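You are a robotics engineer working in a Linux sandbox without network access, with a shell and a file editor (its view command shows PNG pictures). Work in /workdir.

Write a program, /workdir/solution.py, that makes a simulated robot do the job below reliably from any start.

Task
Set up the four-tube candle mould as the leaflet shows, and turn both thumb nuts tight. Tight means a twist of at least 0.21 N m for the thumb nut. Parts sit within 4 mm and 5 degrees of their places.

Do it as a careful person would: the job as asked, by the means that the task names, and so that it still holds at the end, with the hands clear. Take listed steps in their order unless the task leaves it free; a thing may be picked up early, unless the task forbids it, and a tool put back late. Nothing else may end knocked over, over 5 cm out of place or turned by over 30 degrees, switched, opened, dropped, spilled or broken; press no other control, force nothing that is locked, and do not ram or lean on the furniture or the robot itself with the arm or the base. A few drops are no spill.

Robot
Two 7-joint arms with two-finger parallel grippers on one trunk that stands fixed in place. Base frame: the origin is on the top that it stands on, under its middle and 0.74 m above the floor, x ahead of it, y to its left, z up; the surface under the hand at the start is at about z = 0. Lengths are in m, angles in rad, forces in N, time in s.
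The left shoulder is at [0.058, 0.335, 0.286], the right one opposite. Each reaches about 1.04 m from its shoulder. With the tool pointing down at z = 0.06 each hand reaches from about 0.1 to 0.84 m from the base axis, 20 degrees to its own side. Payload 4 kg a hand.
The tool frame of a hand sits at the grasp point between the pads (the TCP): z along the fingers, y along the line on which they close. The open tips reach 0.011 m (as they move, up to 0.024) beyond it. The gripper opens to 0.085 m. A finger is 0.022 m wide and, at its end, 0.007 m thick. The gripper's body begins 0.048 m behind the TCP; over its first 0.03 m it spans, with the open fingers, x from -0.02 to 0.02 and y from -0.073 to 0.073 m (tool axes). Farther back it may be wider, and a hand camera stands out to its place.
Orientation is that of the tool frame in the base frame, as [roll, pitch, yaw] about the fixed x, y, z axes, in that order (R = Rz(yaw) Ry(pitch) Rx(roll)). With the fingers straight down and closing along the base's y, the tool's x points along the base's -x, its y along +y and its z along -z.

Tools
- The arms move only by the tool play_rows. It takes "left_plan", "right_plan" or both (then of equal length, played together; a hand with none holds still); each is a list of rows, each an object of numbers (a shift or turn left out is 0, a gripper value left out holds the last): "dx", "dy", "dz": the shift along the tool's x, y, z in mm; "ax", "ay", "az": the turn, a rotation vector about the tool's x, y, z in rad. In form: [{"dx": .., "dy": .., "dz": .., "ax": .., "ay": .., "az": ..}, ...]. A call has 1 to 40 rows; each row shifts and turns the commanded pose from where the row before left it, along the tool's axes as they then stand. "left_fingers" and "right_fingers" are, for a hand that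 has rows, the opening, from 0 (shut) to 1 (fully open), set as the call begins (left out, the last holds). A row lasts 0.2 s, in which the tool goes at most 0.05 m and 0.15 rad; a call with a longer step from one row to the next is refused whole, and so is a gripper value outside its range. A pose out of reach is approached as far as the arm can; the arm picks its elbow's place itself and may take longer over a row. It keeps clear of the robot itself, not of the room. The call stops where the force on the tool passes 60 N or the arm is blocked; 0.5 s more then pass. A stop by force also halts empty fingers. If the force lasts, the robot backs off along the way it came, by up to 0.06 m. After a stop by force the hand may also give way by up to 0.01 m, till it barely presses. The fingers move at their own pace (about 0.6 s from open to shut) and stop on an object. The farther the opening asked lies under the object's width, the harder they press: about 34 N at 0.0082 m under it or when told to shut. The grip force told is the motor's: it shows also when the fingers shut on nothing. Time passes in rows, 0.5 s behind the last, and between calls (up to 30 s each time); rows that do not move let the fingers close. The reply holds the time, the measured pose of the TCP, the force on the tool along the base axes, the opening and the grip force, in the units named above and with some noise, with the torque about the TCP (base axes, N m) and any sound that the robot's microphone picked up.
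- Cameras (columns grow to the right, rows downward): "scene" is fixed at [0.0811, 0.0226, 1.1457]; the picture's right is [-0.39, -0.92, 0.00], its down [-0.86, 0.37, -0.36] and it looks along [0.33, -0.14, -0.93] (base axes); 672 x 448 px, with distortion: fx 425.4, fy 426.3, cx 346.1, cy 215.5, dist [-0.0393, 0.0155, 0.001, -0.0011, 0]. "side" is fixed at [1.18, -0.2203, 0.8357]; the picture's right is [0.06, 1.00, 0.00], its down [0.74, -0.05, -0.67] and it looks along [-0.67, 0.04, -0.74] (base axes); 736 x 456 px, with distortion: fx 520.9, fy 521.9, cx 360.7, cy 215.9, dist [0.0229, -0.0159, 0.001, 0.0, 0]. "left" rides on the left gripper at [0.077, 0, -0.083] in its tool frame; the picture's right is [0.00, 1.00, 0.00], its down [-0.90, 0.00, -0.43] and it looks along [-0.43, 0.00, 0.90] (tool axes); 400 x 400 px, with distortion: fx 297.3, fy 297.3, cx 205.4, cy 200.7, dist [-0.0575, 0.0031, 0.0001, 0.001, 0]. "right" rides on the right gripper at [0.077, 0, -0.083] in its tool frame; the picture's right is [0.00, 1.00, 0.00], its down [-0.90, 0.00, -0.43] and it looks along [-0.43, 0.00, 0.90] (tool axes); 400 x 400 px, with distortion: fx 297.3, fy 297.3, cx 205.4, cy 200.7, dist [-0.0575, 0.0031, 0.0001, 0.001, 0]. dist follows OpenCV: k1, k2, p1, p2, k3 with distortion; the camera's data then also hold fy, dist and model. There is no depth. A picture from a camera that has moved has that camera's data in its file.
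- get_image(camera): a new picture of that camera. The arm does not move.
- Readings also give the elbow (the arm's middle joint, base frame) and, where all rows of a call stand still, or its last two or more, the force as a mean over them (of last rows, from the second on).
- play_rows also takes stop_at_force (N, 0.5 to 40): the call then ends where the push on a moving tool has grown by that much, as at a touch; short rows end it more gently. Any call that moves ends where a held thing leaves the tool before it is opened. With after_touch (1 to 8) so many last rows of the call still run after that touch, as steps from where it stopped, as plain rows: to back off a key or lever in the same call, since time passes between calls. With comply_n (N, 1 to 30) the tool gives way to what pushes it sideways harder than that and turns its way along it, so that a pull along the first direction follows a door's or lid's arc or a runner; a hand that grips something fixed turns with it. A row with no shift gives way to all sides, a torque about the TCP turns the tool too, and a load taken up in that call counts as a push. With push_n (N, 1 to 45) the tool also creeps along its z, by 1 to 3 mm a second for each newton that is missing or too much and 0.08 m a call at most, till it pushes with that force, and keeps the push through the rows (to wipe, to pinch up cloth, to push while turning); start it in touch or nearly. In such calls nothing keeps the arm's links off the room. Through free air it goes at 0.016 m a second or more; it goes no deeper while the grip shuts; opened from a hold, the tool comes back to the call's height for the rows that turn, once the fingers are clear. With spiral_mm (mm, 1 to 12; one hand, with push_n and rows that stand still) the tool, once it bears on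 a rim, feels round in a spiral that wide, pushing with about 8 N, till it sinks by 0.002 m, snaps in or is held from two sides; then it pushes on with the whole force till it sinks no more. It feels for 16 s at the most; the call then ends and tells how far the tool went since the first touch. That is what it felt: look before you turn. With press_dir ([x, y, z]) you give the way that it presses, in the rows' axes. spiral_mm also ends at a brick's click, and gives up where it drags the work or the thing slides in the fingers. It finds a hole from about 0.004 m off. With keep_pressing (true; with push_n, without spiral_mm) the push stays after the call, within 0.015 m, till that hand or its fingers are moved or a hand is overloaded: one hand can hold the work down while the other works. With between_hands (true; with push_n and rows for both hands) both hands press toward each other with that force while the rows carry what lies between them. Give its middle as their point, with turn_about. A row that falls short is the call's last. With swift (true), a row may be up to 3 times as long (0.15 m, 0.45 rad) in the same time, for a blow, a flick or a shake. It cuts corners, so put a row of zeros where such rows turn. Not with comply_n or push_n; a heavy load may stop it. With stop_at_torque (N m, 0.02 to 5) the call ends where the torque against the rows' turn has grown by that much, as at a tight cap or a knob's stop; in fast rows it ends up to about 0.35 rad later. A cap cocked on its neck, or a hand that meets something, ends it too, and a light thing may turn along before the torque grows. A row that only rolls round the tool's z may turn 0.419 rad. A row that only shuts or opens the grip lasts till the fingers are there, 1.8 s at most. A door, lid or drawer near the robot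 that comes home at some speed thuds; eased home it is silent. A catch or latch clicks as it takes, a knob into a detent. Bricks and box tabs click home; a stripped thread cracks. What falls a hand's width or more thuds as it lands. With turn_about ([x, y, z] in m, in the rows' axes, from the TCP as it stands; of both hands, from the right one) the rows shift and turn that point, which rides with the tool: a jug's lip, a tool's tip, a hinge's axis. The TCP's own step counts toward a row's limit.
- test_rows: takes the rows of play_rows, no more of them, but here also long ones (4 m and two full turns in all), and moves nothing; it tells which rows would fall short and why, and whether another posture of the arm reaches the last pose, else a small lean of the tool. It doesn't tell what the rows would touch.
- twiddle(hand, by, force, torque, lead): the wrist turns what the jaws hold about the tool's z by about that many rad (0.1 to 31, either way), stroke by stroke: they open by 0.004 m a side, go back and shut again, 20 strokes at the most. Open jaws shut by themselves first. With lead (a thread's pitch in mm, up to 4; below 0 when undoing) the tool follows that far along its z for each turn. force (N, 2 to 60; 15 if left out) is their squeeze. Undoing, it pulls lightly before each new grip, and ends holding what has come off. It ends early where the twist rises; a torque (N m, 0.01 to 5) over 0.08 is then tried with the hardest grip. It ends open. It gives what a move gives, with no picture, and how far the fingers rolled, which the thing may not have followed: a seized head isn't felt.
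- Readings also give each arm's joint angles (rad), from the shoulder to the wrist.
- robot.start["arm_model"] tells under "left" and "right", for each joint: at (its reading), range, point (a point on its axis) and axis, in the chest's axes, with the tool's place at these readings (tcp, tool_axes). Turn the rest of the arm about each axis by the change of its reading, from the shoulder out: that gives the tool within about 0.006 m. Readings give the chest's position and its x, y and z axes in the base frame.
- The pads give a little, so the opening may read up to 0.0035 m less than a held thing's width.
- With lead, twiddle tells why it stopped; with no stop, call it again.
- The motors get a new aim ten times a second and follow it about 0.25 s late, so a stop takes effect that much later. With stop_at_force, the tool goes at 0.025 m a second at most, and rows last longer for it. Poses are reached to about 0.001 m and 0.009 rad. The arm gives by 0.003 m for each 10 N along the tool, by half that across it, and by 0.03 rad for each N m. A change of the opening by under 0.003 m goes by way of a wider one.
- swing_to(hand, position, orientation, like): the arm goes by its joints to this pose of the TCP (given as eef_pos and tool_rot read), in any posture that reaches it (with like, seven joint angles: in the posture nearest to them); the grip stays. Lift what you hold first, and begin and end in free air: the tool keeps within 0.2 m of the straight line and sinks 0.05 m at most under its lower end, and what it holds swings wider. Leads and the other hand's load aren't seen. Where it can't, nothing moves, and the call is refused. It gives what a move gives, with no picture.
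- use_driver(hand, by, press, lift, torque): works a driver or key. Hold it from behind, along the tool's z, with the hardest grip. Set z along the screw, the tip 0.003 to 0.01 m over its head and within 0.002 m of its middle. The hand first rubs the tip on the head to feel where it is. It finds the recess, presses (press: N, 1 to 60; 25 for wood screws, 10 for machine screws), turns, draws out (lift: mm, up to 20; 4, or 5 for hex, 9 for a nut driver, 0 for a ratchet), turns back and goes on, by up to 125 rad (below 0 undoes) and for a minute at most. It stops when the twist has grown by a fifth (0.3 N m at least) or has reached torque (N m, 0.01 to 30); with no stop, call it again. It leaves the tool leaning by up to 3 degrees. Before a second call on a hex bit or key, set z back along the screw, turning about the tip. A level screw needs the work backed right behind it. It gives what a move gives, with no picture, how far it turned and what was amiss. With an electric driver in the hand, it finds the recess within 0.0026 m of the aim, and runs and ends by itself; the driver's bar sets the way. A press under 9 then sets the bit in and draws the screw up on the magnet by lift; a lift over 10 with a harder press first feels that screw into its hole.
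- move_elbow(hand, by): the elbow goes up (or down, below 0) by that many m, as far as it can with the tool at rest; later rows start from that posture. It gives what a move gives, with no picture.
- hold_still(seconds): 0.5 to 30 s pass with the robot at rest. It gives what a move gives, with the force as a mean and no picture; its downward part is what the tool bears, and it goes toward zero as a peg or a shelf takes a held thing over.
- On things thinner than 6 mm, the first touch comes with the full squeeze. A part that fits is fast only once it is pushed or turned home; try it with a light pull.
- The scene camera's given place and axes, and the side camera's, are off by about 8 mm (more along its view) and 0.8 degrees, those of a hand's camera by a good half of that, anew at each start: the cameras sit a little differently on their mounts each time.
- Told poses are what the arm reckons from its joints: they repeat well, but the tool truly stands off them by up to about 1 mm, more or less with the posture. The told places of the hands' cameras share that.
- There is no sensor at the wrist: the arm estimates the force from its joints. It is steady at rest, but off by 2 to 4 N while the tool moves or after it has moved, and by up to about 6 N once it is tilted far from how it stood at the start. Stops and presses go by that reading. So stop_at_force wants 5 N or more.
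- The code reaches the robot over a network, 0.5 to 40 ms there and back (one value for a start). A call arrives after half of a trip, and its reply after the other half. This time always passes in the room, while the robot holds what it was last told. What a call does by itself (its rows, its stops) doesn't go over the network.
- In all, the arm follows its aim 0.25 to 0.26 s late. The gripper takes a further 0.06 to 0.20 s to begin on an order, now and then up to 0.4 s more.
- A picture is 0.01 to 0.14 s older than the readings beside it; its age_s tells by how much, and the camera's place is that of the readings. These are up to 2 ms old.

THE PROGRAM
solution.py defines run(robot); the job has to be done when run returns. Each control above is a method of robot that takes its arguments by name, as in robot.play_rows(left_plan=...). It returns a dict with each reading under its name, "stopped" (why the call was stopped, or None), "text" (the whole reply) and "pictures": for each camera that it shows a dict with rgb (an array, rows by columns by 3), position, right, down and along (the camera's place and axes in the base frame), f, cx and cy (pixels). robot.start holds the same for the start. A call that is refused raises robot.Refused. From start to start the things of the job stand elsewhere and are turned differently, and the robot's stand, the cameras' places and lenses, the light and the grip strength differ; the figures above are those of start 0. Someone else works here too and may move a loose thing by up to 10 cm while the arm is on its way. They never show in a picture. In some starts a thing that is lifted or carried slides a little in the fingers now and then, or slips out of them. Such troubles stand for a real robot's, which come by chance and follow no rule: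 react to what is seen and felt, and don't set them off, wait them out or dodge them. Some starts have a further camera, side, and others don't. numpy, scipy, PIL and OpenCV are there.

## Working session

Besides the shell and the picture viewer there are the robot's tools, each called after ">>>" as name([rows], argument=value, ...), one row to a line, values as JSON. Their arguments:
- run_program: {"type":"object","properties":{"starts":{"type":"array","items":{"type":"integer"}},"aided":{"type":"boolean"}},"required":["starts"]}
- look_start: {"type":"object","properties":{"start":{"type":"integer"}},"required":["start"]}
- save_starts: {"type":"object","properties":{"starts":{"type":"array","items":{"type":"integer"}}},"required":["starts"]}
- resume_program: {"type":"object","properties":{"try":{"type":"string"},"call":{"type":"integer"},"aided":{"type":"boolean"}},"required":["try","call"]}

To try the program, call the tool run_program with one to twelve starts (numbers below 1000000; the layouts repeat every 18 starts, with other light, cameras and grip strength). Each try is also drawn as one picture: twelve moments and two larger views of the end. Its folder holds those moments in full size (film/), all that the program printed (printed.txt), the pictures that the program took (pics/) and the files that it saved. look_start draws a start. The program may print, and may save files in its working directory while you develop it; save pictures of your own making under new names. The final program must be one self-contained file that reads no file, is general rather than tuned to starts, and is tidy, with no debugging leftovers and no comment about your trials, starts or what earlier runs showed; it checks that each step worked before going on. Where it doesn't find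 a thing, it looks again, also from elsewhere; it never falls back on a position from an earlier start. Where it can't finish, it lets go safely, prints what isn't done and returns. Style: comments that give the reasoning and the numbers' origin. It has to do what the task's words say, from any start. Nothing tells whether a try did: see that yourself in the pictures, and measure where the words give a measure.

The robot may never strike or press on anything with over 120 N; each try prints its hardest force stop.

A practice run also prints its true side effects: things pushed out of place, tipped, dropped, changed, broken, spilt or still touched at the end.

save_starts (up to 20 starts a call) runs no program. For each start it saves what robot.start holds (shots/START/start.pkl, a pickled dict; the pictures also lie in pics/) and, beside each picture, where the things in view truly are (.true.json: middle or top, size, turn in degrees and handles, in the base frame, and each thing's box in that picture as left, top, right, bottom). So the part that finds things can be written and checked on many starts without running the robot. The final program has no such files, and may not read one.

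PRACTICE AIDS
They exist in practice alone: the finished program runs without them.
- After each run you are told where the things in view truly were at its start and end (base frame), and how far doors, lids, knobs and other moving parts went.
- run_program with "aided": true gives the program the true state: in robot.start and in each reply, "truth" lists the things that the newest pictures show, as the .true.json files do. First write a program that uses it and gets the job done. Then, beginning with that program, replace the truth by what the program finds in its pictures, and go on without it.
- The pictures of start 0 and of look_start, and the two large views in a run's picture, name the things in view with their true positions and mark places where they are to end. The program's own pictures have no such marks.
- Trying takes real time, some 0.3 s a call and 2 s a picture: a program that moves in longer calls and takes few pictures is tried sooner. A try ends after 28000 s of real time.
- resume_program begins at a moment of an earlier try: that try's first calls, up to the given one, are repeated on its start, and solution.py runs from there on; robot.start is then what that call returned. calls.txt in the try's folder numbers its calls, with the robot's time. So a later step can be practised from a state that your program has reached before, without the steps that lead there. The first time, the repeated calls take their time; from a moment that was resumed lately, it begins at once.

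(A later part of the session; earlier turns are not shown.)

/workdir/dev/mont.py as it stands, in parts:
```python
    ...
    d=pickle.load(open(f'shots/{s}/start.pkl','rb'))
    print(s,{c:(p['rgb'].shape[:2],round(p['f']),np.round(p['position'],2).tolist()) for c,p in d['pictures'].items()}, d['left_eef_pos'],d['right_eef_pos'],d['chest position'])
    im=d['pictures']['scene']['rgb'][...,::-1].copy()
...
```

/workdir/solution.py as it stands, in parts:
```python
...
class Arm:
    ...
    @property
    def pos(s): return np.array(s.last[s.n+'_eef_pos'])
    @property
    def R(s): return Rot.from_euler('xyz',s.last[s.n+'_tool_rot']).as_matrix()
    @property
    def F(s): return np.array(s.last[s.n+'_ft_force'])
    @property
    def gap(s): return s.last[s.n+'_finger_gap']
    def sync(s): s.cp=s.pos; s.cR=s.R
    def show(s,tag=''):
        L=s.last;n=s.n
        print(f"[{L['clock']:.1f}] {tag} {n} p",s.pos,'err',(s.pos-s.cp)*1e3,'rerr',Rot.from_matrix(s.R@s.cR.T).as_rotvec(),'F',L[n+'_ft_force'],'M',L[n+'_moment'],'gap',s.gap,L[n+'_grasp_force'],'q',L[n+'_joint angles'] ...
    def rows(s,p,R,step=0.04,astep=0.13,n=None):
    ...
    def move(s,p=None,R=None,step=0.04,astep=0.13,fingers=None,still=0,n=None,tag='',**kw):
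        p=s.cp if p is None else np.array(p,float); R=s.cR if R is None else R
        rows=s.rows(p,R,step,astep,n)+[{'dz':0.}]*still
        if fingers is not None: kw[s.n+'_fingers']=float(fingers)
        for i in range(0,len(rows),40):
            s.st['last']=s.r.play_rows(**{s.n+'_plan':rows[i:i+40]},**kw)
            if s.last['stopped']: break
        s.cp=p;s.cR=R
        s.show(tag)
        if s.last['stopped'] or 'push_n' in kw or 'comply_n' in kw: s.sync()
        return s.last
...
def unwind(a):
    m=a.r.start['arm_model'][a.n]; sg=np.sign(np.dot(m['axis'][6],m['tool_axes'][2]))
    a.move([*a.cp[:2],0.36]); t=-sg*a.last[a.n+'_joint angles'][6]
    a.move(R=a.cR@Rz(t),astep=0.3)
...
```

```bash
mkdir -p /workdir/dev/src; cd /workdir/dev; cat > src/10_motion.py <<'E'
import numpy as np
import cv2
from scipy.spatial.transform import Rotation

UP = np.array([0.0, 0.0, 1.0])


def turn(rotvec):
    return cv2.Rodrigues(np.asarray(rotvec, float))[0]


def turn_of(matrix):
    return Rotation.from_matrix(matrix).as_rotvec()


def about_z(angle):
    c, s = np.cos(angle), np.sin(angle)
    return np.array([[c, -s, 0.0], [s, c, 0.0], [0.0, 0.0, 1.0]])


def wrap(angle, period=2 * np.pi):
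    return (angle + period / 2) % period - period / 2


def norm(v):
    return float(np.linalg.norm(v))


def at(xy, z):
    return np.array([xy[0], xy[1], z], float)


def attitude(azimuth, lean=0.0):
    return about_z(azimuth) @ turn([0, -lean, 0]) @ np.diag([1.0, -1.0, -1.0])


class Trouble(Exception):
    pass


class Arm:
    def __init__(self, robot, name):
        self.robot, self.name = robot, name
        model = robot.start["arm_model"][name]
        chest, axes = np.array(robot.start["chest position"]), np.array(robot.start["chest axes"])
        self.zero = np.array(model["at"])
        self.limits = np.array(model["range"])
        self.points = np.array(model["point"]) @ axes + chest
        self.axes = np.array(model["axis"]) @ axes
        self.tcp = np.array(model["tcp"]) @ axes + chest
        self.tool = (np.array(model["tool_axes"]) @ axes).T
        _, self.tool_up, points, joint_axes = self.forward(np.zeros(7))
        self.sense = np.sign(joint_axes.sum(1))
        self.shoulder = at(points[0], points[1][2])
        self.upper, self.fore = norm(points[3] - points[1]), norm(points[5] - points[3])
        self.hand = norm(self.tcp - self.points[5])
        self.swivel = 0.5 if name == "right" else 0.0
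        self.read(robot.start)
        self.aim, self.aim_rot = self.pos, self.rot

    def forward(self, q):
        rot, shift, points, axes = np.eye(3), np.zeros(3), [], []
        for axis, point, angle in zip(self.axes, self.points, q - self.zero):
            points.append(rot @ point + shift)
            axes.append(rot @ axis)
            step = turn(axis * angle)
            shift, rot = shift + rot @ (point - step @ point), rot @ step
        return rot @ self.tcp + shift, rot @ self.tool, np.array(points), np.array(axes)

    def bearing(self, p):
        return float(np.arctan2(p[1] - self.shoulder[1], p[0] - self.shoulder[0]))

    def span(self, pos, rot):
        return norm(pos - self.hand * rot[:, 2] - self.shoulder)

    def inverse(self, pos, rot):
        wrist = pos - self.hand * rot[:, 2]
        span = self.span(pos, rot)
        cos = (span ** 2 - self.upper ** 2 - self.fore ** 2) / (2 * self.upper * self.fore)
        if abs(cos) > 0.97:
            return None
        bend = np.arccos(cos)
        lift = np.arccos((wrist[2] - self.shoulder[2]) / span) - np.arcsin(self.fore * np.sin(bend) / span)
        q = np.array([self.bearing(wrist), lift, -self.swivel, bend, 0, 0, 0]) * self.sense
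        free = [0, 1, 3]
        for _ in range(5):
            _, straight, points, axes = self.forward(q)
            jac = np.cross(axes[free], points[5] - points[free]).T
            q[free] += np.clip(np.linalg.lstsq(jac, wrist - points[5], rcond=1e-3)[0], -0.4, 0.4)
        _, straight, points, _ = self.forward(q)
        rest = self.tool_up @ straight.T @ rot @ self.tool_up.T
        a, b = np.arctan2(rest[1, 2], rest[0, 2]), np.arccos(np.clip(rest[2, 2], -1, 1))
        c = np.arctan2(rest[2, 1], -rest[2, 0])
        if abs(a) > 2.0:
            a, b, c = wrap(a + np.pi), -b, wrap(c + np.pi)
        q[4:] = np.array([a, b, c]) * self.sense[4:]
        inside = (q > self.limits[:, 0] + 0.04).all() and (q < self.limits[:, 1] - 0.04).all()
        return q if inside and norm(wrist - points[5]) < 0.002 else None

    def read(self, reply):
        name = self.name
        self.reply = reply
        self.pos = np.array(reply[name + "_eef_pos"])
        self.rot = Rotation.from_euler("xyz", reply[name + "_tool_rot"]).as_matrix()
        self.q = np.array(reply[name + "_joint angles"])
        self.force = np.array(reply[name + "_ft_force"])
        self.moment = np.array(reply[name + "_moment"])
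        self.gap = reply[name + "_finger_gap"]

    def line(self, pos=None, rot=None, step=0.03, still=0, gap=None, **options):
        pos = self.aim if pos is None else np.asarray(pos, float)
        rot = self.aim_rot if rot is None else rot
        shift, spin = pos - self.aim, turn_of(self.aim_rot.T @ rot)
        n = int(np.ceil(max(norm(shift) / step, norm(spin) / 0.12, 1)))
        rows = []
        for i in range(n):
            local = (self.aim_rot @ turn(spin * i / n)).T @ shift * 1000 / n
            rows.append(dict(zip(("dx", "dy", "dz", "ax", "ay", "az"), map(float, [*local, *spin / n]))))
        options[self.name + "_plan"] = rows + [{"dz": 0.0}] * still
        if gap is not None:
            options[self.name + "_fingers"] = float(np.clip(gap / 0.085, 0, 1))
        self.read(self.robot.play_rows(**options))
        lost = self.reply["stopped"] or "push_n" in options or "comply_n" in options
        self.aim, self.aim_rot = (self.pos, self.rot) if lost else (pos, rot)
        return self.reply["stopped"]

    def swing(self, pos, rot):
        pos = np.asarray(pos, float)
        q = self.inverse(pos, rot)
        if q is None:
            raise Trouble("out of reach")
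        self.read(self.robot.swing_to(hand=self.name, position=pos.tolist(), like=q.tolist(),
                                      orientation=Rotation.from_matrix(rot).as_euler("xyz").tolist()))
        self.aim, self.aim_rot = (self.pos, self.rot) if self.reply["stopped"] else (pos, rot)
        return self.reply["stopped"]
E
cat > devlog.py <<'E'

import pickle as _pk, time as _tm
np.set_printoptions(precision=4,suppress=True,linewidth=220)
_LOG=open('log.txt','w')
def LOG(*a):
    print(*a,file=_LOG,flush=True)
class _Spy:
    def __init__(s,r):
        s._r=r;s.start=r.start;s.Refused=r.Refused;s._n=0;s._last=r.start
    def __getattr__(s,name):
        def call(**kw):
            s._n+=1
            try: r=getattr(s._r,name)(**kw)
            except s.Refused as e:
                LOG(f'#{s._n}',name,'REFUSED',e);raise
            if name=='get_image':
                c=kw['camera']
                _pk.dump(dict(pic={k:v for k,v in r['pictures'][c].items()},last={k:v for k,v in s._last.items() if k not in('pictures','text')},truth=r.get('truth')),open(f'p{s._n:04d}_{c}.pkl','wb'))
                LOG(f'#{s._n} PIC {c}')
            elif name=='test_rows': LOG(f'#{s._n} test',r['text'])
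            else:
                s._last=r
                h=kw.get('hand') or ('left' if 'left_plan' in kw else 'right')
                o={k:(round(v,3) if isinstance(v,float) else v) for k,v in kw.items() if k not in('hand','left_plan','right_plan','position','orientation','like','press_dir','turn_about')}
                if h+'_plan' in kw: o['n']=len(kw[h+'_plan'])
                ex=[l for l in r['text'].split('\n') if not l.startswith(('left_','right_','chest','clock','left joints','right joints','stops so','force stops so'))]
                LOG(f"#{s._n} [{r['clock']:.0f}] {name[:5]} {h[0]}",o,'p',np.round(np.array(r[h+'_eef_pos'])*1e3,1),'r',np.array(r[h+'_tool_rot']),'F',np.array(r[h+'_ft_force']),'M',np.array(r[h+'_moment']),'g',round(r[h+'_finger_gap']*1e3,1),r[h+'_grasp_force'],*(['q',np.round(r[h+'_joint angles'],2)] if name in('swing_to','twiddle') else []),*ex)
            return r
        return call
_run=run
def run(robot):
    _run(_Spy(robot))
E
cat > x1.py <<'E'

def things(r,name): return [t for t in r['truth'] if t['name']==name]
def tr(robot,*names):
    r=robot.get_image(camera='side')
    for n in names: LOG('   TRUTH',n,[(t['centre'],t['tilt'],t['yaw']) for t in things(r,n)])
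def settle(a,p,n=2):
    for i in range(n):
        e=p-a.pos
        if norm(e[:2])<0.0002: break
        a.line(a.aim+e,still=1)
def run(robot):
    L=Arm(robot,'left');R=Arm(robot,'right')
    R.swing([0.58,-0.45,0.36],attitude(-0.2));L.swing([0.32,0.55,0.36],attitude(0.6))
    S=robot.get_image(camera='scene')
    b=things(S,'mould base')[0]; c=np.array(b['centre']); yaw=np.radians(b['yaw']);u=about_z(yaw)[:,0]
    pins=[np.array(t['centre']) for t in things(S,'wick pin')];tubes=[np.array(t['centre']) for t in things(S,'mould tube')]
    holes=[c+u*k*.038 for k in(-1.5,-.5,.5,1.5)]
    az=R.bearing(c)+wrap(yaw-R.bearing(c),np.pi);lean=.35
    for i in range(4):
        p=pins[i];A=attitude(R.bearing(p),lean)
        R.swing(at(p,.21),A);R.line(gap=.025);robot.get_image(camera='right')
        R.line(at(p,.143));settle(R,at(p,.143));robot.get_image(camera='right')
        R.line(gap=0,still=2);off=R.rot.T@(at(p,.011)-R.pos);off[1]=0
        R.line(at(p,.165),step=.01);R.line(at(p,.32));robot.get_image(camera='right')
        A=attitude(az,lean);R.swing(at(holes[i],.32),A)
        g=at(holes[i],.023)-A@off
        R.line(g);settle(R,g);robot.get_image(camera='right');tr(robot,'wick pin')
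        if i==0:
            for d in ([3,0],[3,0],[3,0],[-3,0],[-3,0],[-3,0],[0,3],[0,3],[0,-3],[0,-3]): R.line(R.aim+at(d,0)*1e-4,still=1)
        if i==2: R.line(R.aim+[.002,0,0])
        if i==3: R.line(R.aim+[0,.003,0])
        R.line(R.aim-[0,0,.022],step=.002,stop_at_force=6);tr(robot,'wick pin')
        if i>=2: R.line(push_n=8,spiral_mm=4,press_dir=(R.rot.T@-UP).tolist(),still=2);tr(robot,'wick pin')
        else: R.line(push_n=10,press_dir=(R.rot.T@-UP).tolist(),still=4);tr(robot,'wick pin')
        R.line(gap=.025,still=2);R.line(at(R.aim,.22));robot.get_image(camera='right');tr(robot,'wick pin','mould base')
E
cat src/10_motion.py x1.py devlog.py > ../solution.py
```

```text
(no output)
```

>>> run_program(starts=[6], aided=true)

```text
start 6: the program ran to its end; ended at 136 s after 114 calls; force stops 0; side effects: none; picture: runs/005_start6/film.png
truly, at the start (base frame, m): mould base middle [0.438, 0.0, 0.082], turned -131.0 degrees; wick pin middle [0.699, -0.094, 0.083], turned 143.0 degrees; mould tube middle [0.778, -0.155, 0.069], turned 143.0 degrees; wick pin middle [0.659, -0.147, 0.083], turned 143.0 degrees; mould tube middle [0.738, -0.207, 0.069], turned 143.0 degrees; wick pin middle [0.619, -0.199, 0.083], turned 143.0 degrees; mould tube middle [0.698, -0.26, 0.069], turned 143.0 degrees; wick pin middle [0.579, -0.251, 0.083], turned 143.0 degrees; mould tube middle [0.658, -0.312, 0.069], turned 143.0 degrees; top plate middle [0.241, 0.156, 0.03], turned -138.0 degrees; spacer sleeve middle [0.155, 0.214, 0.068], turned 132.0 degrees; spacer sleeve middle [0.103, 0.167, 0.068], turned 132.0 degrees; thumb nut middle [0.353, 0.126, 0.008], turned 63.0 degrees; thumb nut middle [0.261, -0.005, 0.008], turned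 133.0 degrees; stock carton middle [0.077, -0.789, 0.311], turned 136.0 degrees; pan board middle [0.197, 0.204, 0.012], turned 132.0 degrees
truly, at the end (base frame, m): mould base middle [0.438, 0.0, 0.082], turned -131.0 degrees; wick pin middle [0.476, 0.043, 0.081], turned 172.0 degrees; mould tube middle [0.778, -0.155, 0.069], turned 143.0 degrees; wick pin middle [0.45, 0.014, 0.081], turned 175.0 degrees; mould tube middle [0.738, -0.207, 0.069], turned 143.0 degrees; wick pin middle [0.427, -0.014, 0.081], turned -173.0 degrees; mould tube middle [0.698, -0.26, 0.069], turned 143.0 degrees; wick pin middle [0.401, -0.043, 0.081], turned -176.0 degrees; mould tube middle [0.658, -0.312, 0.069], turned 143.0 degrees; top plate middle [0.241, 0.156, 0.03], turned -138.0 degrees; spacer sleeve middle [0.155, 0.214, 0.068], turned 132.0 degrees; spacer sleeve middle [0.103, 0.167, 0.068], turned 132.0 degrees; thumb nut middle [0.353, 0.126, 0.008], turned 63.0 degrees; thumb nut middle [0.261, -0.005, 0.008], turned 133.0 degrees; mould leaflet middle [0.293, -0.246, 0.133], turned 141.0 degrees; pan board middle [0.197, 0.204, 0.012], turned 132.0 degrees
```

```bash
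cd /workdir; cut -c1-330 $(ls -d runs/*_start6 | tail -1)/log.txt | grep -v PIC
```

```text
#1 [8] swing r {} p [ 580.  -449.3  359.3] r [ 3.14  -0.005 -0.201] F [-0.6  0.7  0.3] M [-0.22 -0.13 -0.06] g 85.3 0.1 q [-0.01  0.56  0.46  0.96 -0.24  1.66  0.18]
#2 [15] swing l {} p [319.4 549.9 359.8] r [3.142 0.    0.6  ] F [ 1.8 -0.2 -0.3] M [ 0.1  0.1 -0.1] g 85.3 0.0 q [-0.63  0.06  0.09  1.62 -0.01  1.46  0.11]
#4 [18] swing r {} p [698.6 -93.7 209.9] r [-3.136 -0.348  0.348] F [-1.2  1.2 -0.8] M [-0.35 -0.28 -0.14] g 85.3 0.0 q [ 0.58  0.74  0.45  1.19 -0.41  0.94  0.25]
#5 [19] play_ r {'right_fingers': 0.294, 'n': 1} p [698.8 -93.8 210.1] r [-3.14  -0.347  0.351] F [ 0.1  0.6 -0.4] M [-0.18 -0.2  -0.08] g 25.2 0.0
#7 [20] play_ r {'n': 3} p [699.2 -94.8 143. ] r [-3.14  -0.349  0.351] F [0.  0.5 1. ] M [-0.41 -0.03 -0.05] g 25.2 0.1
#8 [21] play_ r {'n': 2} p [698.6 -93.5 143.2] r [-3.14  -0.347  0.351] F [0.  0.  0.5] M [-0.34 -0.14 -0.12] g 25.2 0.1
#9 [22] play_ r {'n': 2} p [699.4 -93.4 143. ] r [-3.14  -0.347  0.351] F [-0.8  0.7  0.1] M [-0.43 -0.27 -0.08] g 25.2 0.0
#11 [24] play_ r {'right_fingers': 0.0, 'n': 3} p [699.4 -93.5 142.8] r [ 3.141 -0.347  0.351] F [-1.3  0.2  0.4] M [-0.38 -0.31 -0.07] g 3.2 27.9
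#12 [25] play_ r {'n': 3} p [698.9 -94.4 164.4] r [-3.14  -0.347  0.351] F [-0.1  1.8 -1.7] M [-0.33 -0.17 -0.14] g 3.2 27.6
#13 [27] play_ r {'n': 6} p [699.  -94.7 320.6] r [-3.14  -0.347  0.351] F [-0.4  1.1 -1.8] M [-0.31 -0.2  -0.13] g 3.2 27.9
#15 [29] swing r {} p [474.9  43.4 320.7] r [ 3.14  -0.347  0.857] F [ 0.1  0.5 -0.2] M [-0.4  -0.14 -0.14] g 3.2 28.3 q [ 1.01  0.37  0.45  1.45 -0.28  1.03  0.35]
#16 [31] play_ r {'n': 6} p [475.6  42.9 154.9] r [-3.141 -0.347  0.855] F [-0.1  1.3 -0.4] M [-0.29 -0.17  0.09] g 3.2 28.0
#17 [32] play_ r {'n': 2} p [475.5  44.1 154.4] r [ 3.14  -0.346  0.857] F [-0.1  0.3 -0.1] M [-0.21 -0.23  0.07] g 3.2 28.3
#18 [32] play_ r {'n': 2} p [475.8  42.9 155. ] r [-3.141 -0.346  0.855] F [ 0.3  0.8 -0.8] M [-0.23 -0.22 -0.01] g 3.2 27.6
   TRUTH wick pin [([0.475, 0.042, 0.095], 0, 172.0), ([0.659, -0.147, 0.083], 0, 143.0), ([0.619, -0.199, 0.083], 0, 143.0), ([0.579, -0.251, 0.083], 0, 143.0)]
#21 [33] play_ r {'n': 2} p [475.8  43.  155. ] r [-3.141 -0.346  0.855] F [ 0.4  0.5 -1.5] M [-0.16 -0.25  0.  ] g 3.2 28.3
#22 [34] play_ r {'n': 2} p [475.8  43.  155. ] r [-3.141 -0.346  0.855] F [ 0.6  0.5 -1.8] M [-0.1  -0.22  0.  ] g 3.2 28.1
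#23 [35] play_ r {'n': 2} p [475.8  42.9 155. ] r [-3.141 -0.346  0.855] F [ 0.6  0.4 -1.3] M [-0.13 -0.21  0.02] g 3.2 28.3
#24 [36] play_ r {'n': 2} p [475.8  43.  155. ] r [-3.141 -0.346  0.855] F [ 0.1  0.5 -1.1] M [-0.12 -0.28  0.  ] g 3.2 28.3
#25 [37] play_ r {'n': 2} p [475.8  43.  155. ] r [-3.141 -0.346  0.855] F [ 0.3  0.6 -1.5] M [-0.13 -0.26  0.03] g 3.2 27.8
#26 [38] play_ r {'n': 2} p [475.8  43.  155. ] r [-3.141 -0.346  0.855] F [ 0.2  0.  -1.2] M [-0.07 -0.25  0.04] g 3.2 28.7
#27 [39] play_ r {'n': 2} p [475.8  43.  155. ] r [-3.141 -0.346  0.855] F [ 0.4 -0.1 -0.9] M [-0.07 -0.22  0.08] g 3.2 28.3
#28 [40] play_ r {'n': 2} p [475.8  43.  155. ] r [-3.141 -0.346  0.855] F [ 0.4  0.  -1. ] M [-0.08 -0.24  0.05] g 3.2 27.7
#29 [41] play_ r {'n': 2} p [475.8  43.  155. ] r [-3.141 -0.346  0.855] F [ 1.  -0.3 -0.9] M [-0.04 -0.15  0.08] g 3.2 28.0
#30 [42] play_ r {'n': 2} p [475.8  43.  155. ] r [-3.141 -0.346  0.855] F [ 0.7 -0.3 -1.2] M [-0.07 -0.17  0.04] g 3.2 27.8
#31 [44] play_ r {'stop_at_force': 6, 'n': 11} p [475.9  42.8 140.9] r [-3.141 -0.347  0.855] F [0.  1.1 1. ] M [-0.29 -0.13 -0.06] g 3.2 28.0 stopped in row 10 (right hand): the force on the tool changed by as much as was asked; the commanded pose now lies on the row's line, as far along as the tool got
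   TRUTH wick pin [([0.475, 0.042, 0.081], 0, 172.0), ([0.659, -0.147, 0.083], 0, 143.0), ([0.619, -0.199, 0.083], 0, 143.0), ([0.579, -0.251, 0.083], 0, 143.0)]
#33 [46] play_ r {'push_n': 10, 'n': 5} p [476.1  43.2 140.8] r [ 3.14  -0.349  0.855] F [-1.6 -0.2  9.3] M [-0.44 -0.18 -0.1 ] g 3.2 28.0
   TRUTH wick pin [([0.476, 0.043, 0.081], 0, 172.0), ([0.659, -0.147, 0.083], 0, 143.0), ([0.619, -0.199, 0.083], 0, 143.0), ([0.579, -0.251, 0.083], 0, 143.0)]
#35 [48] play_ r {'right_fingers': 0.294, 'n': 3} p [476.1  43.2 140.7] r [ 3.141 -0.347  0.855] F [-1.1  0.4 -0.1] M [-0.24 -0.4  -0.07] g 24.8 0.0
#36 [49] play_ r {'n': 3} p [475.5  42.6 214.3] r [ 3.141 -0.347  0.855] F [-0.3  0.4  0.2] M [-0.44 -0.19 -0.08] g 24.8 0.0
   TRUTH wick pin [([0.476, 0.043, 0.081], 0, 172.0), ([0.659, -0.147, 0.083], 0, 143.0), ([0.619, -0.199, 0.083], 0, 143.0), ([0.579, -0.251, 0.083], 0, 143.0)]
   TRUTH mould base [([0.438, 0.0, 0.082], 0, -131.0)]
#39 [50] swing r {} p [ 659.7 -148.   209.8] r [ 3.14  -0.349  0.296] F [-0.5  0.7 -0.6] M [-0.27 -0.05 -0.1 ] g 24.8 0.0 q [ 0.59  0.62  0.5   1.43 -0.43  0.83  0.32]
#40 [51] play_ r {'right_fingers': 0.294, 'n': 1} p [ 659.3 -146.9  209.6] r [ 3.14  -0.349  0.296] F [-0.5  0.9 -1.5] M [-0.23 -0.12 -0.14] g 24.8 0.0
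#42 [52] play_ r {'n': 3} p [ 659.2 -147.1  143.1] r [ 3.14  -0.349  0.295] F [-1.3  0.7 -0.3] M [-0.24 -0.36 -0.14] g 24.8 0.1
#43 [53] play_ r {'n': 2} p [ 658.9 -147.1  143.1] r [ 3.14  -0.349  0.296] F [-1.8  1.1 -0.2] M [-0.38 -0.46 -0.24] g 24.8 0.0
#45 [54] play_ r {'right_fingers': 0.0, 'n': 3} p [ 658.8 -147.   143. ] r [ 3.14  -0.349  0.296] F [-1.2  1.1  0.6] M [-0.36 -0.33 -0.17] g 3.2 27.9
#46 [56] play_ r {'n': 3} p [ 658.6 -147.1  164.6] r [ 3.14  -0.349  0.296] F [-0.6  1.8 -2.2] M [-0.43 -0.3  -0.13] g 3.2 27.8
#47 [57] play_ r {'n': 6} p [ 658.5 -147.2  320.4] r [ 3.14  -0.349  0.296] F [-1.   1.1 -1.9] M [-0.26 -0.3  -0.18] g 3.2 28.1
#49 [59] swing r {} p [449.5  14.6 320.3] r [-3.136 -0.347  0.851] F [-0.3  0.7 -2.1] M [-0.37 -0.26 -0.17] g 3.2 27.3 q [ 1.02  0.28  0.45  1.57 -0.25  0.99  0.34]
#50 [61] play_ r {'n': 6} p [449.4  13.5 154.7] r [-3.138 -0.349  0.852] F [-0.6  1.1  0.5] M [-0.47 -0.19 -0.17] g 3.2 28.3
#51 [62] play_ r {'n': 2} p [451.   14.5 155. ] r [-3.138 -0.349  0.852] F [-1.1  0.9 -0.7] M [-0.35 -0.36 -0.15] g 3.2 28.2
#52 [63] play_ r {'n': 2} p [450.9  14.5 155.1] r [-3.138 -0.349  0.852] F [-1.2  0.8 -0.6] M [-0.35 -0.36 -0.16] g 3.2 28.0
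   TRUTH wick pin [([0.476, 0.043, 0.081], 0, 172.0), ([0.451, 0.015, 0.095], 0, 175.0), ([0.619, -0.199, 0.083], 0, 143.0), ([0.579, -0.251, 0.083], 0, 143.0)]
#55 [65] play_ r {'stop_at_force': 6, 'n': 11} p [450.8  14.5 141. ] r [-3.14  -0.349  0.852] F [ 0.1  0.4 -0.1] M [-0.32 -0.28 -0.08] g 3.2 28.3 stopped in row 11 (right hand): the force on the tool changed by as much as was asked; the commanded pose now lies on the row's line, as far along as the tool got
   TRUTH wick pin [([0.476, 0.043, 0.081], 0, 172.0), ([0.45, 0.014, 0.081], 0, 175.0), ([0.619, -0.199, 0.083], 0, 143.0), ([0.579, -0.251, 0.083], 0, 143.0)]
#57 [67] play_ r {'push_n': 10, 'n': 5} p [451.6  15.1 141. ] r [-3.138 -0.353  0.852] F [-1.5  0.  10.2] M [-0.56 -0.14 -0.12] g 3.2 27.8
   TRUTH wick pin [([0.476, 0.043, 0.081], 0, 172.0), ([0.451, 0.015, 0.081], 1, 175.0), ([0.619, -0.199, 0.083], 0, 143.0), ([0.579, -0.251, 0.083], 0, 143.0)]
#59 [69] play_ r {'right_fingers': 0.294, 'n': 3} p [451.6  15.1 141.1] r [-3.138 -0.351  0.852] F [-0.7  0.8 -0.5] M [-0.31 -0.31 -0.14] g 24.8 0.1
#60 [70] play_ r {'n': 3} p [449.8  14.5 215. ] r [-3.14  -0.351  0.852] F [ 0.4  1.5 -0.1] M [-0.55 -0.08 -0.12] g 24.8 0.1
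   TRUTH wick pin [([0.476, 0.043, 0.081], 0, 172.0), ([0.45, 0.014, 0.081], 0, 175.0), ([0.619, -0.199, 0.083], 0, 143.0), ([0.579, -0.251, 0.083], 0, 143.0)]
   TRUTH mould base [([0.438, 0.0, 0.082], 0, -131.0)]
#63 [72] swing r {} p [ 619.2 -199.4  209.6] r [ 3.14  -0.349  0.232] F [-1.   1.3  0.1] M [-0.25 -0.23 -0.03] g 24.8 0.0 q [ 0.56  0.51  0.5   1.62 -0.39  0.74  0.32]
#64 [72] play_ r {'right_fingers': 0.294, 'n': 1} p [ 619.  -198.9  209.9] r [ 3.138 -0.349  0.232] F [-1.1  1.5  0.3] M [-0.28 -0.23 -0.09] g 24.8 0.0
#66 [74] play_ r {'n': 3} p [ 619.4 -199.9  142.7] r [ 3.138 -0.349  0.232] F [-1.7  1.2  1.1] M [-0.42 -0.35 -0.16] g 24.8 0.1
#67 [75] play_ r {'n': 2} p [ 618.5 -197.6  143.4] r [ 3.138 -0.349  0.234] F [-0.5  1.4  0.5] M [-0.43 -0.17 -0.11] g 24.8 0.1
#68 [76] play_ r {'n': 2} p [ 619.1 -199.9  142.4] r [ 3.138 -0.349  0.232] F [-1.2  2.   0.2] M [-0.45 -0.28 -0.18] g 24.8 0.1
#70 [77] play_ r {'right_fingers': 0.0, 'n': 3} p [ 619.  -199.8  142.3] r [ 3.14  -0.349  0.232] F [-1.7  1.2 -0.3] M [-0.3  -0.37 -0.1 ] g 3.2 27.7
#71 [78] play_ r {'n': 3} p [ 618.6 -199.3  164.8] r [ 3.138 -0.349  0.232] F [-0.6  1.3 -1.4] M [-0.4  -0.33 -0.11] g 3.2 28.4
#72 [80] play_ r {'n': 6} p [ 618.5 -199.1  319.9] r [ 3.138 -0.349  0.232] F [-0.5  1.3 -0.4] M [-0.34 -0.19 -0.16] g 3.2 28.3
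#74 [82] swing r {} p [425.  -14.6 319.9] r [ 3.14  -0.351  0.855] F [-0.1  1.5 -1.5] M [-0.4  -0.26 -0.21] g 3.2 28.0 q [ 1.04  0.18  0.45  1.69 -0.2   0.95  0.33]
#75 [84] play_ r {'n': 6} p [425.8 -14.8 154.3] r [ 3.14  -0.351  0.853] F [-0.9  1.9 -0.7] M [-0.47 -0.28 -0.11] g 3.2 28.1
#76 [84] play_ r {'n': 2} p [425.6 -14.5 154.5] r [ 3.14  -0.351  0.855] F [-0.1  1.  -1.6] M [-0.27 -0.26 -0.03] g 3.2 28.5
#77 [85] play_ r {'n': 2} p [424.6 -14.7 154.3] r [ 3.14  -0.351  0.855] F [ 0.3  1.4 -0.9] M [-0.33 -0.24 -0.14] g 3.2 28.5
   TRUTH wick pin [([0.476, 0.043, 0.081], 0, 172.0), ([0.45, 0.014, 0.081], 0, 175.0), ([0.425, -0.015, 0.095], 0, 179.0), ([0.579, -0.251, 0.083], 0, 143.0)]
#80 [86] play_ r {'n': 1} p [426.8 -14.2 153.8] r [ 3.14  -0.351  0.855] F [ 0.1  2.  -0.6] M [-0.51 -0.24 -0.13] g 3.2 28.1
#81 [89] play_ r {'stop_at_force': 6, 'n': 11} p [427.2 -14.2 140.3] r [ 3.142 -0.351  0.853] F [-1.1  1.5  0.2] M [-0.38 -0.21 -0.07] g 3.2 28.5 stopped in row 10 (right hand): the force on the tool changed by as much as was asked; the commanded pose now lies on the row's line, as far along as the tool got
   TRUTH wick pin [([0.476, 0.043, 0.081], 0, 172.0), ([0.45, 0.014, 0.081], 0, 175.0), ([0.427, -0.014, 0.081], 0, 179.0), ([0.579, -0.251, 0.083], 0, 143.0)]
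#83 [106] play_ r {'push_n': 8, 'spiral_mm': 4, 'n': 3} p [427.5 -13.7 139.6] r [-3.14  -0.353  0.855] F [0.5 1.1 7.7] M [-0.69  0.09 -0.09] g 3.2 27.7 the right tool went since the first touch: [0.0006, 0.0006, -0.0006]
   TRUTH wick pin [([0.476, 0.043, 0.081], 0, 172.0), ([0.45, 0.014, 0.081], 0, 175.0), ([0.427, -0.014, 0.081], 1, -173.0), ([0.579, -0.251, 0.083], 0, 143.0)]
#85 [108] play_ r {'right_fingers': 0.294, 'n': 3} p [427.5 -13.9 139.6] r [-3.14  -0.353  0.855] F [-0.8  1.7  0.3] M [-0.64 -0.28 -0.06] g 24.8 0.0
#86 [109] play_ r {'n': 3} p [426.4 -14.6 215.9] r [-3.14  -0.354  0.855] F [-0.6  0.2 -1.1] M [-0.25 -0.3  -0.11] g 24.8 0.0
   TRUTH wick pin [([0.476, 0.043, 0.081], 0, 172.0), ([0.45, 0.014, 0.081], 0, 175.0), ([0.427, -0.014, 0.081], 0, -173.0), ([0.579, -0.251, 0.083], 0, 143.0)]
   TRUTH mould base [([0.438, 0.0, 0.082], 0, -131.0)]
#89 [110] swing r {} p [ 579.5 -251.8  209.9] r [-3.136 -0.347  0.15 ] F [-0.2  0.9  0.9] M [-0.32  0.02 -0.19] g 24.8 0.1 q [ 0.49  0.41  0.48  1.79 -0.35  0.67  0.32]
#90 [111] play_ r {'right_fingers': 0.294, 'n': 1} p [ 579.1 -251.3  209.9] r [-3.138 -0.349  0.152] F [0.2 0.6 0.2] M [-0.26  0.   -0.13] g 24.8 0.1
#92 [112] play_ r {'n': 3} p [ 579.4 -251.4  142.6] r [-3.14  -0.349  0.154] F [-1.3  1.3 -0.2] M [-0.47 -0.24 -0.21] g 24.8 0.0
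#93 [113] play_ r {'n': 2} p [ 578.4 -250.5  143.3] r [-3.138 -0.349  0.152] F [-1.4  1.9 -1. ] M [-0.41 -0.23 -0.14] g 24.8 0.1
#94 [114] play_ r {'n': 2} p [ 578.9 -251.7  143.3] r [-3.138 -0.349  0.152] F [-0.8  1.3 -0.4] M [-0.36 -0.06 -0.17] g 24.8 0.0
#96 [116] play_ r {'right_fingers': 0.0, 'n': 3} p [ 578.9 -251.8  143.2] r [-3.14  -0.349  0.154] F [-0.2  1.3 -0.2] M [-0.44  0.01 -0.16] g 3.2 27.8
#97 [117] play_ r {'n': 3} p [ 578.5 -250.9  164.9] r [-3.138 -0.349  0.154] F [-0.6 -0.1 -0.8] M [-0.13 -0.28 -0.13] g 3.2 28.2
#98 [119] play_ r {'n': 6} p [ 578.3 -250.9  320.1] r [-3.138 -0.348  0.152] F [-0.9  0.9 -2.3] M [-0.27 -0.24 -0.17] g 3.2 27.9
#100 [120] swing r {} p [400.  -43.1 320. ] r [ 3.141 -0.351  0.852] F [-0.3  1.4 -0.6] M [-0.45 -0.3  -0.29] g 3.2 27.6 q [ 1.    0.09  0.39  1.79 -0.14  0.93  0.3 ]
#101 [122] play_ r {'n': 6} p [400.3 -43.9 154.8] r [-3.141 -0.351  0.85 ] F [-0.5  0.8 -1. ] M [-0.36 -0.26 -0.05] g 3.2 28.1
#102 [123] play_ r {'n': 2} p [401.  -42.6 156. ] r [-3.141 -0.351  0.85 ] F [-0.7  0.7 -0.8] M [-0.34 -0.4  -0.03] g 3.2 27.9
#103 [124] play_ r {'n': 2} p [399.7 -43.8 154.6] r [-3.142 -0.349  0.85 ] F [-0.7  0.4 -0.8] M [-0.31 -0.39  0.  ] g 3.2 27.9
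   TRUTH wick pin [([0.476, 0.043, 0.081], 0, 172.0), ([0.45, 0.014, 0.081], 0, 175.0), ([0.427, -0.014, 0.081], 0, -173.0), ([0.399, -0.044, 0.094], 0, -177.0)]
#106 [125] play_ r {'n': 1} p [400.  -40.1 154.5] r [-3.142 -0.349  0.85 ] F [-0.8  0.9 -1.3] M [-0.32 -0.4   0.04] g 3.2 27.4
#107 [126] play_ r {'stop_at_force': 6, 'n': 11} p [399.8 -40.2 151.4] r [-3.14  -0.349  0.85 ] F [-1.3  0.2  1.6] M [-0.23 -0.35 -0.05] g 3.2 28.4 stopped in row 4 (right hand): the force on the tool changed by as much as was asked; the commanded pose now lies on the row's line, as far along as the tool got
   TRUTH wick pin [([0.476, 0.043, 0.081], 0, 172.0), ([0.45, 0.014, 0.081], 0, 175.0), ([0.427, -0.014, 0.081], 0, -173.0), ([0.399, -0.04, 0.091], 0, -177.0)]
#109 [133] play_ r {'push_n': 8, 'spiral_mm': 4, 'n': 3} p [402.4 -42.3 141.1] r [-3.138 -0.358  0.857] F [-1.7  0.8 -0.3] M [-0.36 -0.39 -0.04] g 3.2 27.8 the right tool went since the first touch: [0.0023, -0.0026, -0.01] stopped in row 3 (right hand): it sank and bears again, or is held from two sides; the commanded pose is n
   TRUTH wick pin [([0.476, 0.043, 0.081], 0, 172.0), ([0.45, 0.014, 0.081], 0, 175.0), ([0.427, -0.014, 0.081], 0, -173.0), ([0.402, -0.043, 0.081], 1, -176.0)]
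#111 [135] play_ r {'right_fingers': 0.294, 'n': 3} p [402.4 -42.3 141.1] r [-3.138 -0.358  0.857] F [-1.8  0.8 -0.7] M [-0.25 -0.47 -0.06] g 24.8 0.1
#112 [136] play_ r {'n': 3} p [402.3 -43.  220.3] r [-3.14  -0.358  0.857] F [-1.5  1.6 -0.1] M [-0.47 -0.35 -0.09] g 24.8 0.0
   TRUTH wick pin [([0.476, 0.043, 0.081], 0, 172.0), ([0.45, 0.014, 0.081], 0, 175.0), ([0.427, -0.014, 0.081], 0, -173.0), ([0.401, -0.043, 0.081], 0, -176.0)]
   TRUTH mould base [([0.438, 0.0, 0.082], 0, -131.0)]
```

```bash
cd /workdir/dev; cat > pg.py <<'E'
import sys,cv2,numpy as np,glob,pickle
# usage: pg.py run cols scale callnumbers...   (n or n:x0,y0,x1,y1)
run,cols,sc=sys.argv[1],int(sys.argv[2]),float(sys.argv[3])
ims=[]
for a in sys.argv[4:]:
    r=run
    if '/' in a: r,a=a.split('/')
    n,*c=a.split(':');f=glob.glob(f'/workdir/runs/{r}/p{int(n):04d}_*.pkl')[0]
    im=pickle.load(open(f,'rb'))['pic']['rgb'][...,::-1];s=sc
    if c: x0,y0,x1,y1=map(int,c[0].split(','));im=im[y0:y1,x0:x1];s=sc*400/max(im.shape[:2])
    im=cv2.resize(im,None,fx=s,fy=s,interpolation=cv2.INTER_CUBIC if s>1 else cv2.INTER_AREA)
    cv2.putText(im,n,(4,16),0,0.55,(0,255,255),1); ims.append(im)
h=max(i.shape[0] for i in ims);w=max(i.shape[1] for i in ims)
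G=np.zeros((h*((len(ims)+cols-1)//cols),w*cols,3),np.uint8)
for k,i in enumerate(ims): G[k//cols*h:k//cols*h+i.shape[0],k%cols*w:k%cols*w+i.shape[1]]=i
cv2.imwrite('/workdir/dev/a.png',G)
E
python3 pg.py 005_start6 3 1.1 6 10 14 19 53 113
cat > xc.py <<'E'

def things(r,name): return [t for t in r['truth'] if t['name']==name]
def tr(robot,name,i=None):
    r=robot.get_image(camera='side');T=things(r,name)
    LOG('   TRUTH',name,[(t['centre'],t['tilt'],t['yaw']) for t in (T if i is None else T[i:i+1])])
def down(a): return (a.rot.T@-UP).tolist()
E
cat > x2.py <<'E'
def run(robot):
    L=Arm(robot,'left');R=Arm(robot,'right')
    R.swing([0.58,-0.45,0.36],attitude(-0.2))
    S=robot.get_image(camera='scene')
    b=things(S,'mould base')[0]; c=np.array(b['centre']); yaw=np.radians(b['yaw']);u=about_z(yaw)[:,0]
    tubes=[np.array(t['centre']) for t in things(S,'mould tube')];sp=[np.array(t['centre']) for t in things(S,'spacer sleeve')]
    holes=[c+u*k*.038 for k in(-1.5,-.5,.5,1.5)];studs=[c+u*k*.118 for k in(-1,1)]
    az=R.bearing(c)+wrap(yaw-R.bearing(c),np.pi);lean=.42
    for i in range(4):
        p=tubes[i];A=attitude(R.bearing(p),lean)
        R.swing(at(p,.22),A);R.line(gap=.05);robot.get_image(camera='right')
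        R.line(at(p,.122),still=1)
        R.line(gap=0,still=2);off=R.rot.T@(at(p,.009)-R.pos);off[1]=0
        R.line(at(p,.30));robot.get_image(camera='right')
        A=attitude(az,lean);R.swing(at(holes[i],.30),A)
        robot.get_image(camera='right')
        g=at(holes[i],.05)-A@off
        R.line(g,still=1);robot.get_image(camera='right');tr(robot,'mould tube',i)
        if i==2: R.line(R.aim+[.002,0,0])
        if i==3: R.line(R.aim+[0,.004,0])
        R.line(R.aim-[0,0,.035],step=.003,stop_at_force=6);tr(robot,'mould tube',i)
        if R.pos[2]>.14: R.line(push_n=8,spiral_mm=5,press_dir=down(R),still=2);tr(robot,'mould tube',i)
        R.line(push_n=15,press_dir=down(R),still=4);tr(robot,'mould tube',i)
        R.line(gap=.04,still=2);R.line(at(R.aim,.22));robot.get_image(camera='right');tr(robot,'mould tube',i)
    R.swing([0.58,-0.45,0.36],attitude(-0.2))
    for i in range(2):
        p=sp[i];lean=.4;A=attitude(L.bearing(p)+2.3,lean)
        L.swing(at(p,.24),A);L.line(at(p,.19),gap=.045);robot.get_image(camera='left')
        L.line(at(p,.115),still=1)
        L.line(gap=0,still=2);off=L.rot.T@(at(p,.009)-L.pos);off[1]=0
        L.line(at(p,.30));robot.get_image(camera='left')
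        A=attitude(L.bearing(studs[i]),lean);L.swing(at(studs[i],.30),A)
        g=at(studs[i],.17)-A@off
        L.line(g,still=1);robot.get_image(camera='left');tr(robot,'spacer sleeve',i)
        if i==1: L.line(L.aim+[.002,0,0])
        L.line(L.aim-[0,0,.03],step=.002,stop_at_force=6);tr(robot,'spacer sleeve',i)
        if L.reply['stopped']: L.line(push_n=8,spiral_mm=4,press_dir=down(L),still=2);tr(robot,'spacer sleeve',i)
        L.line(at(L.aim,.115),step=.005,stop_at_force=8);tr(robot,'spacer sleeve',i)
        L.line(gap=.04,still=2);L.line(at(L.aim,.22));robot.get_image(camera='left');tr(robot,'spacer sleeve',i)
E
python3 - <<'E'
s=open('devlog.py').read()
s=s.replace("s._r=r;s.start=r.start;","s._r=r;s.start=dict(r.start);s.start.setdefault('arm_model',_MODEL);")
import pickle
m=pickle.load(open('../shots/6/start.pkl','rb'))['arm_model']
open('devlog.py','w').write(s+'_MODEL='+repr(m)+'\n')
E
cat src/10_motion.py xc.py x2.py devlog.py > ../solution.py; tail -3 ../runs/005_start6/calls.txt
```

```text
112 136.0 s play_rows
113 136.0 s get_image
114 136.0 s get_image
```

View /workdir/dev/a.png

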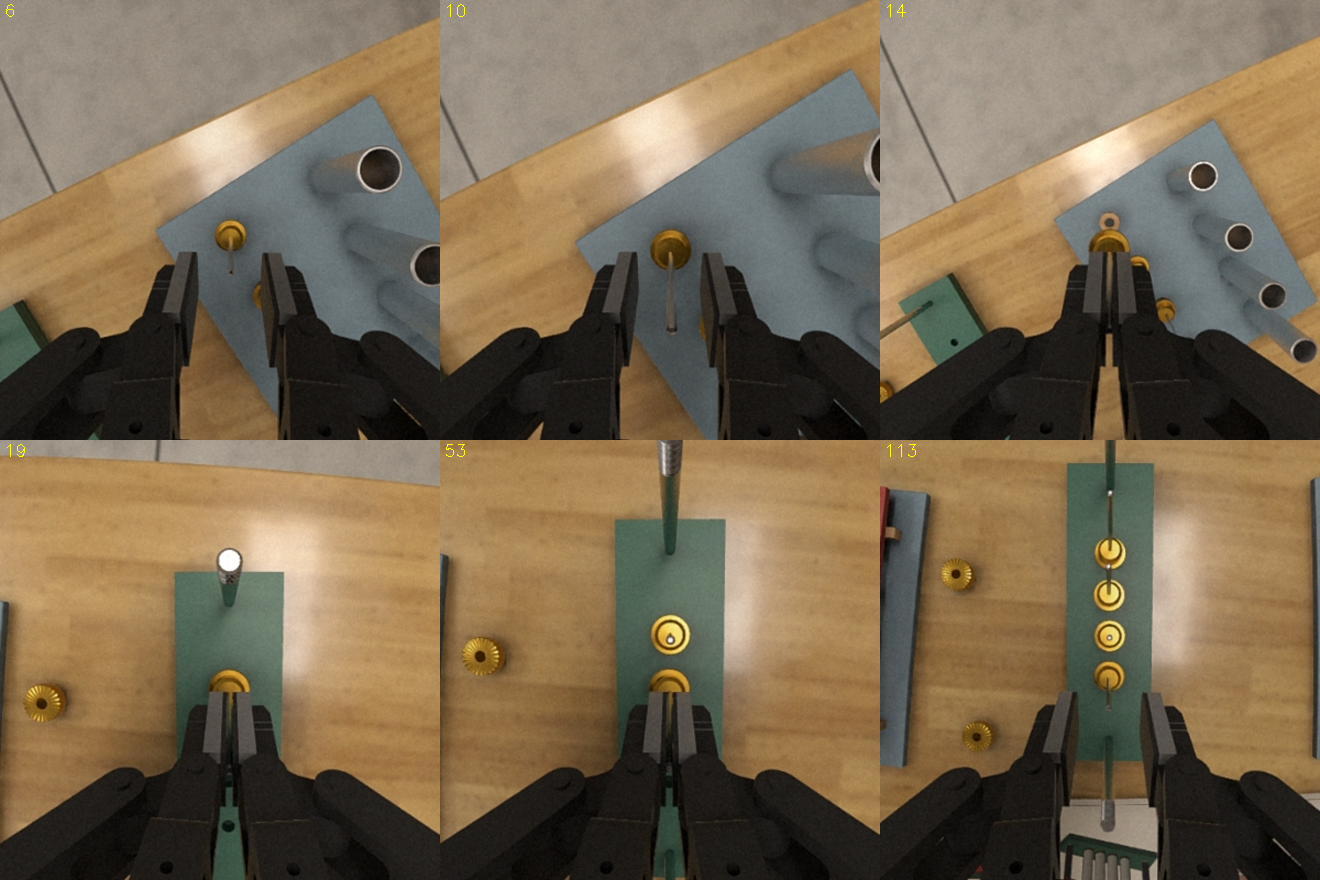

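>>> resume_program(try="005_start6", call=112, aided=true)

```text
start 6: the program ran to its end; ended at 299 s after 124 calls; force stops 0; side effects: none; picture: runs/006_start6/film.png
truly, at the start (base frame, m): mould base middle [0.438, 0.0, 0.082], turned -131.0 degrees; wick pin middle [0.699, -0.094, 0.083], turned 143.0 degrees; mould tube middle [0.778, -0.155, 0.069], turned 143.0 degrees; wick pin middle [0.659, -0.147, 0.083], turned 143.0 degrees; mould tube middle [0.738, -0.207, 0.069], turned 143.0 degrees; wick pin middle [0.619, -0.199, 0.083], turned 143.0 degrees; mould tube middle [0.698, -0.26, 0.069], turned 143.0 degrees; wick pin middle [0.579, -0.251, 0.083], turned 143.0 degrees; mould tube middle [0.658, -0.312, 0.069], turned 143.0 degrees; top plate middle [0.241, 0.156, 0.03], turned -138.0 degrees; spacer sleeve middle [0.155, 0.214, 0.068], turned 132.0 degrees; spacer sleeve middle [0.103, 0.167, 0.068], turned 132.0 degrees; thumb nut middle [0.353, 0.126, 0.008], turned 63.0 degrees; thumb nut middle [0.261, -0.005, 0.008], turned 133.0 degrees; stock carton middle [0.077, -0.789, 0.311], turned 136.0 degrees; pan board middle [0.197, 0.204, 0.012], turned 132.0 degrees
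truly, at the end (base frame, m): mould base middle [0.438, 0.0, 0.082], turned -131.0 degrees; wick pin middle [0.475, 0.043, 0.081], turned 173.0 degrees; mould tube middle [0.475, 0.044, 0.083], turned 179.0 degrees; wick pin middle [0.451, 0.014, 0.081], turned 176.0 degrees; mould tube middle [0.451, 0.014, 0.083], turned -178.0 degrees; wick pin middle [0.427, -0.014, 0.081], turned -174.0 degrees; mould tube middle [0.427, -0.014, 0.083], turned -175.0 degrees; wick pin middle [0.401, -0.042, 0.081], turned -176.0 degrees; mould tube middle [0.401, -0.042, 0.083], turned -171.0 degrees; top plate middle [0.241, 0.156, 0.03], turned -138.0 degrees; spacer sleeve middle [0.515, 0.089, 0.078], turned 23.0 degrees; spacer sleeve middle [0.362, -0.089, 0.078], turned 20.0 degrees; thumb nut middle [0.353, 0.126, 0.008], turned 63.0 degrees; thumb nut middle [0.261, -0.005, 0.008], turned 133.0 degrees; mould leaflet middle [0.293, -0.246, 0.133], turned 141.0 degrees; pan board middle [0.197, 0.204, 0.012], turned 132.0 degrees
```

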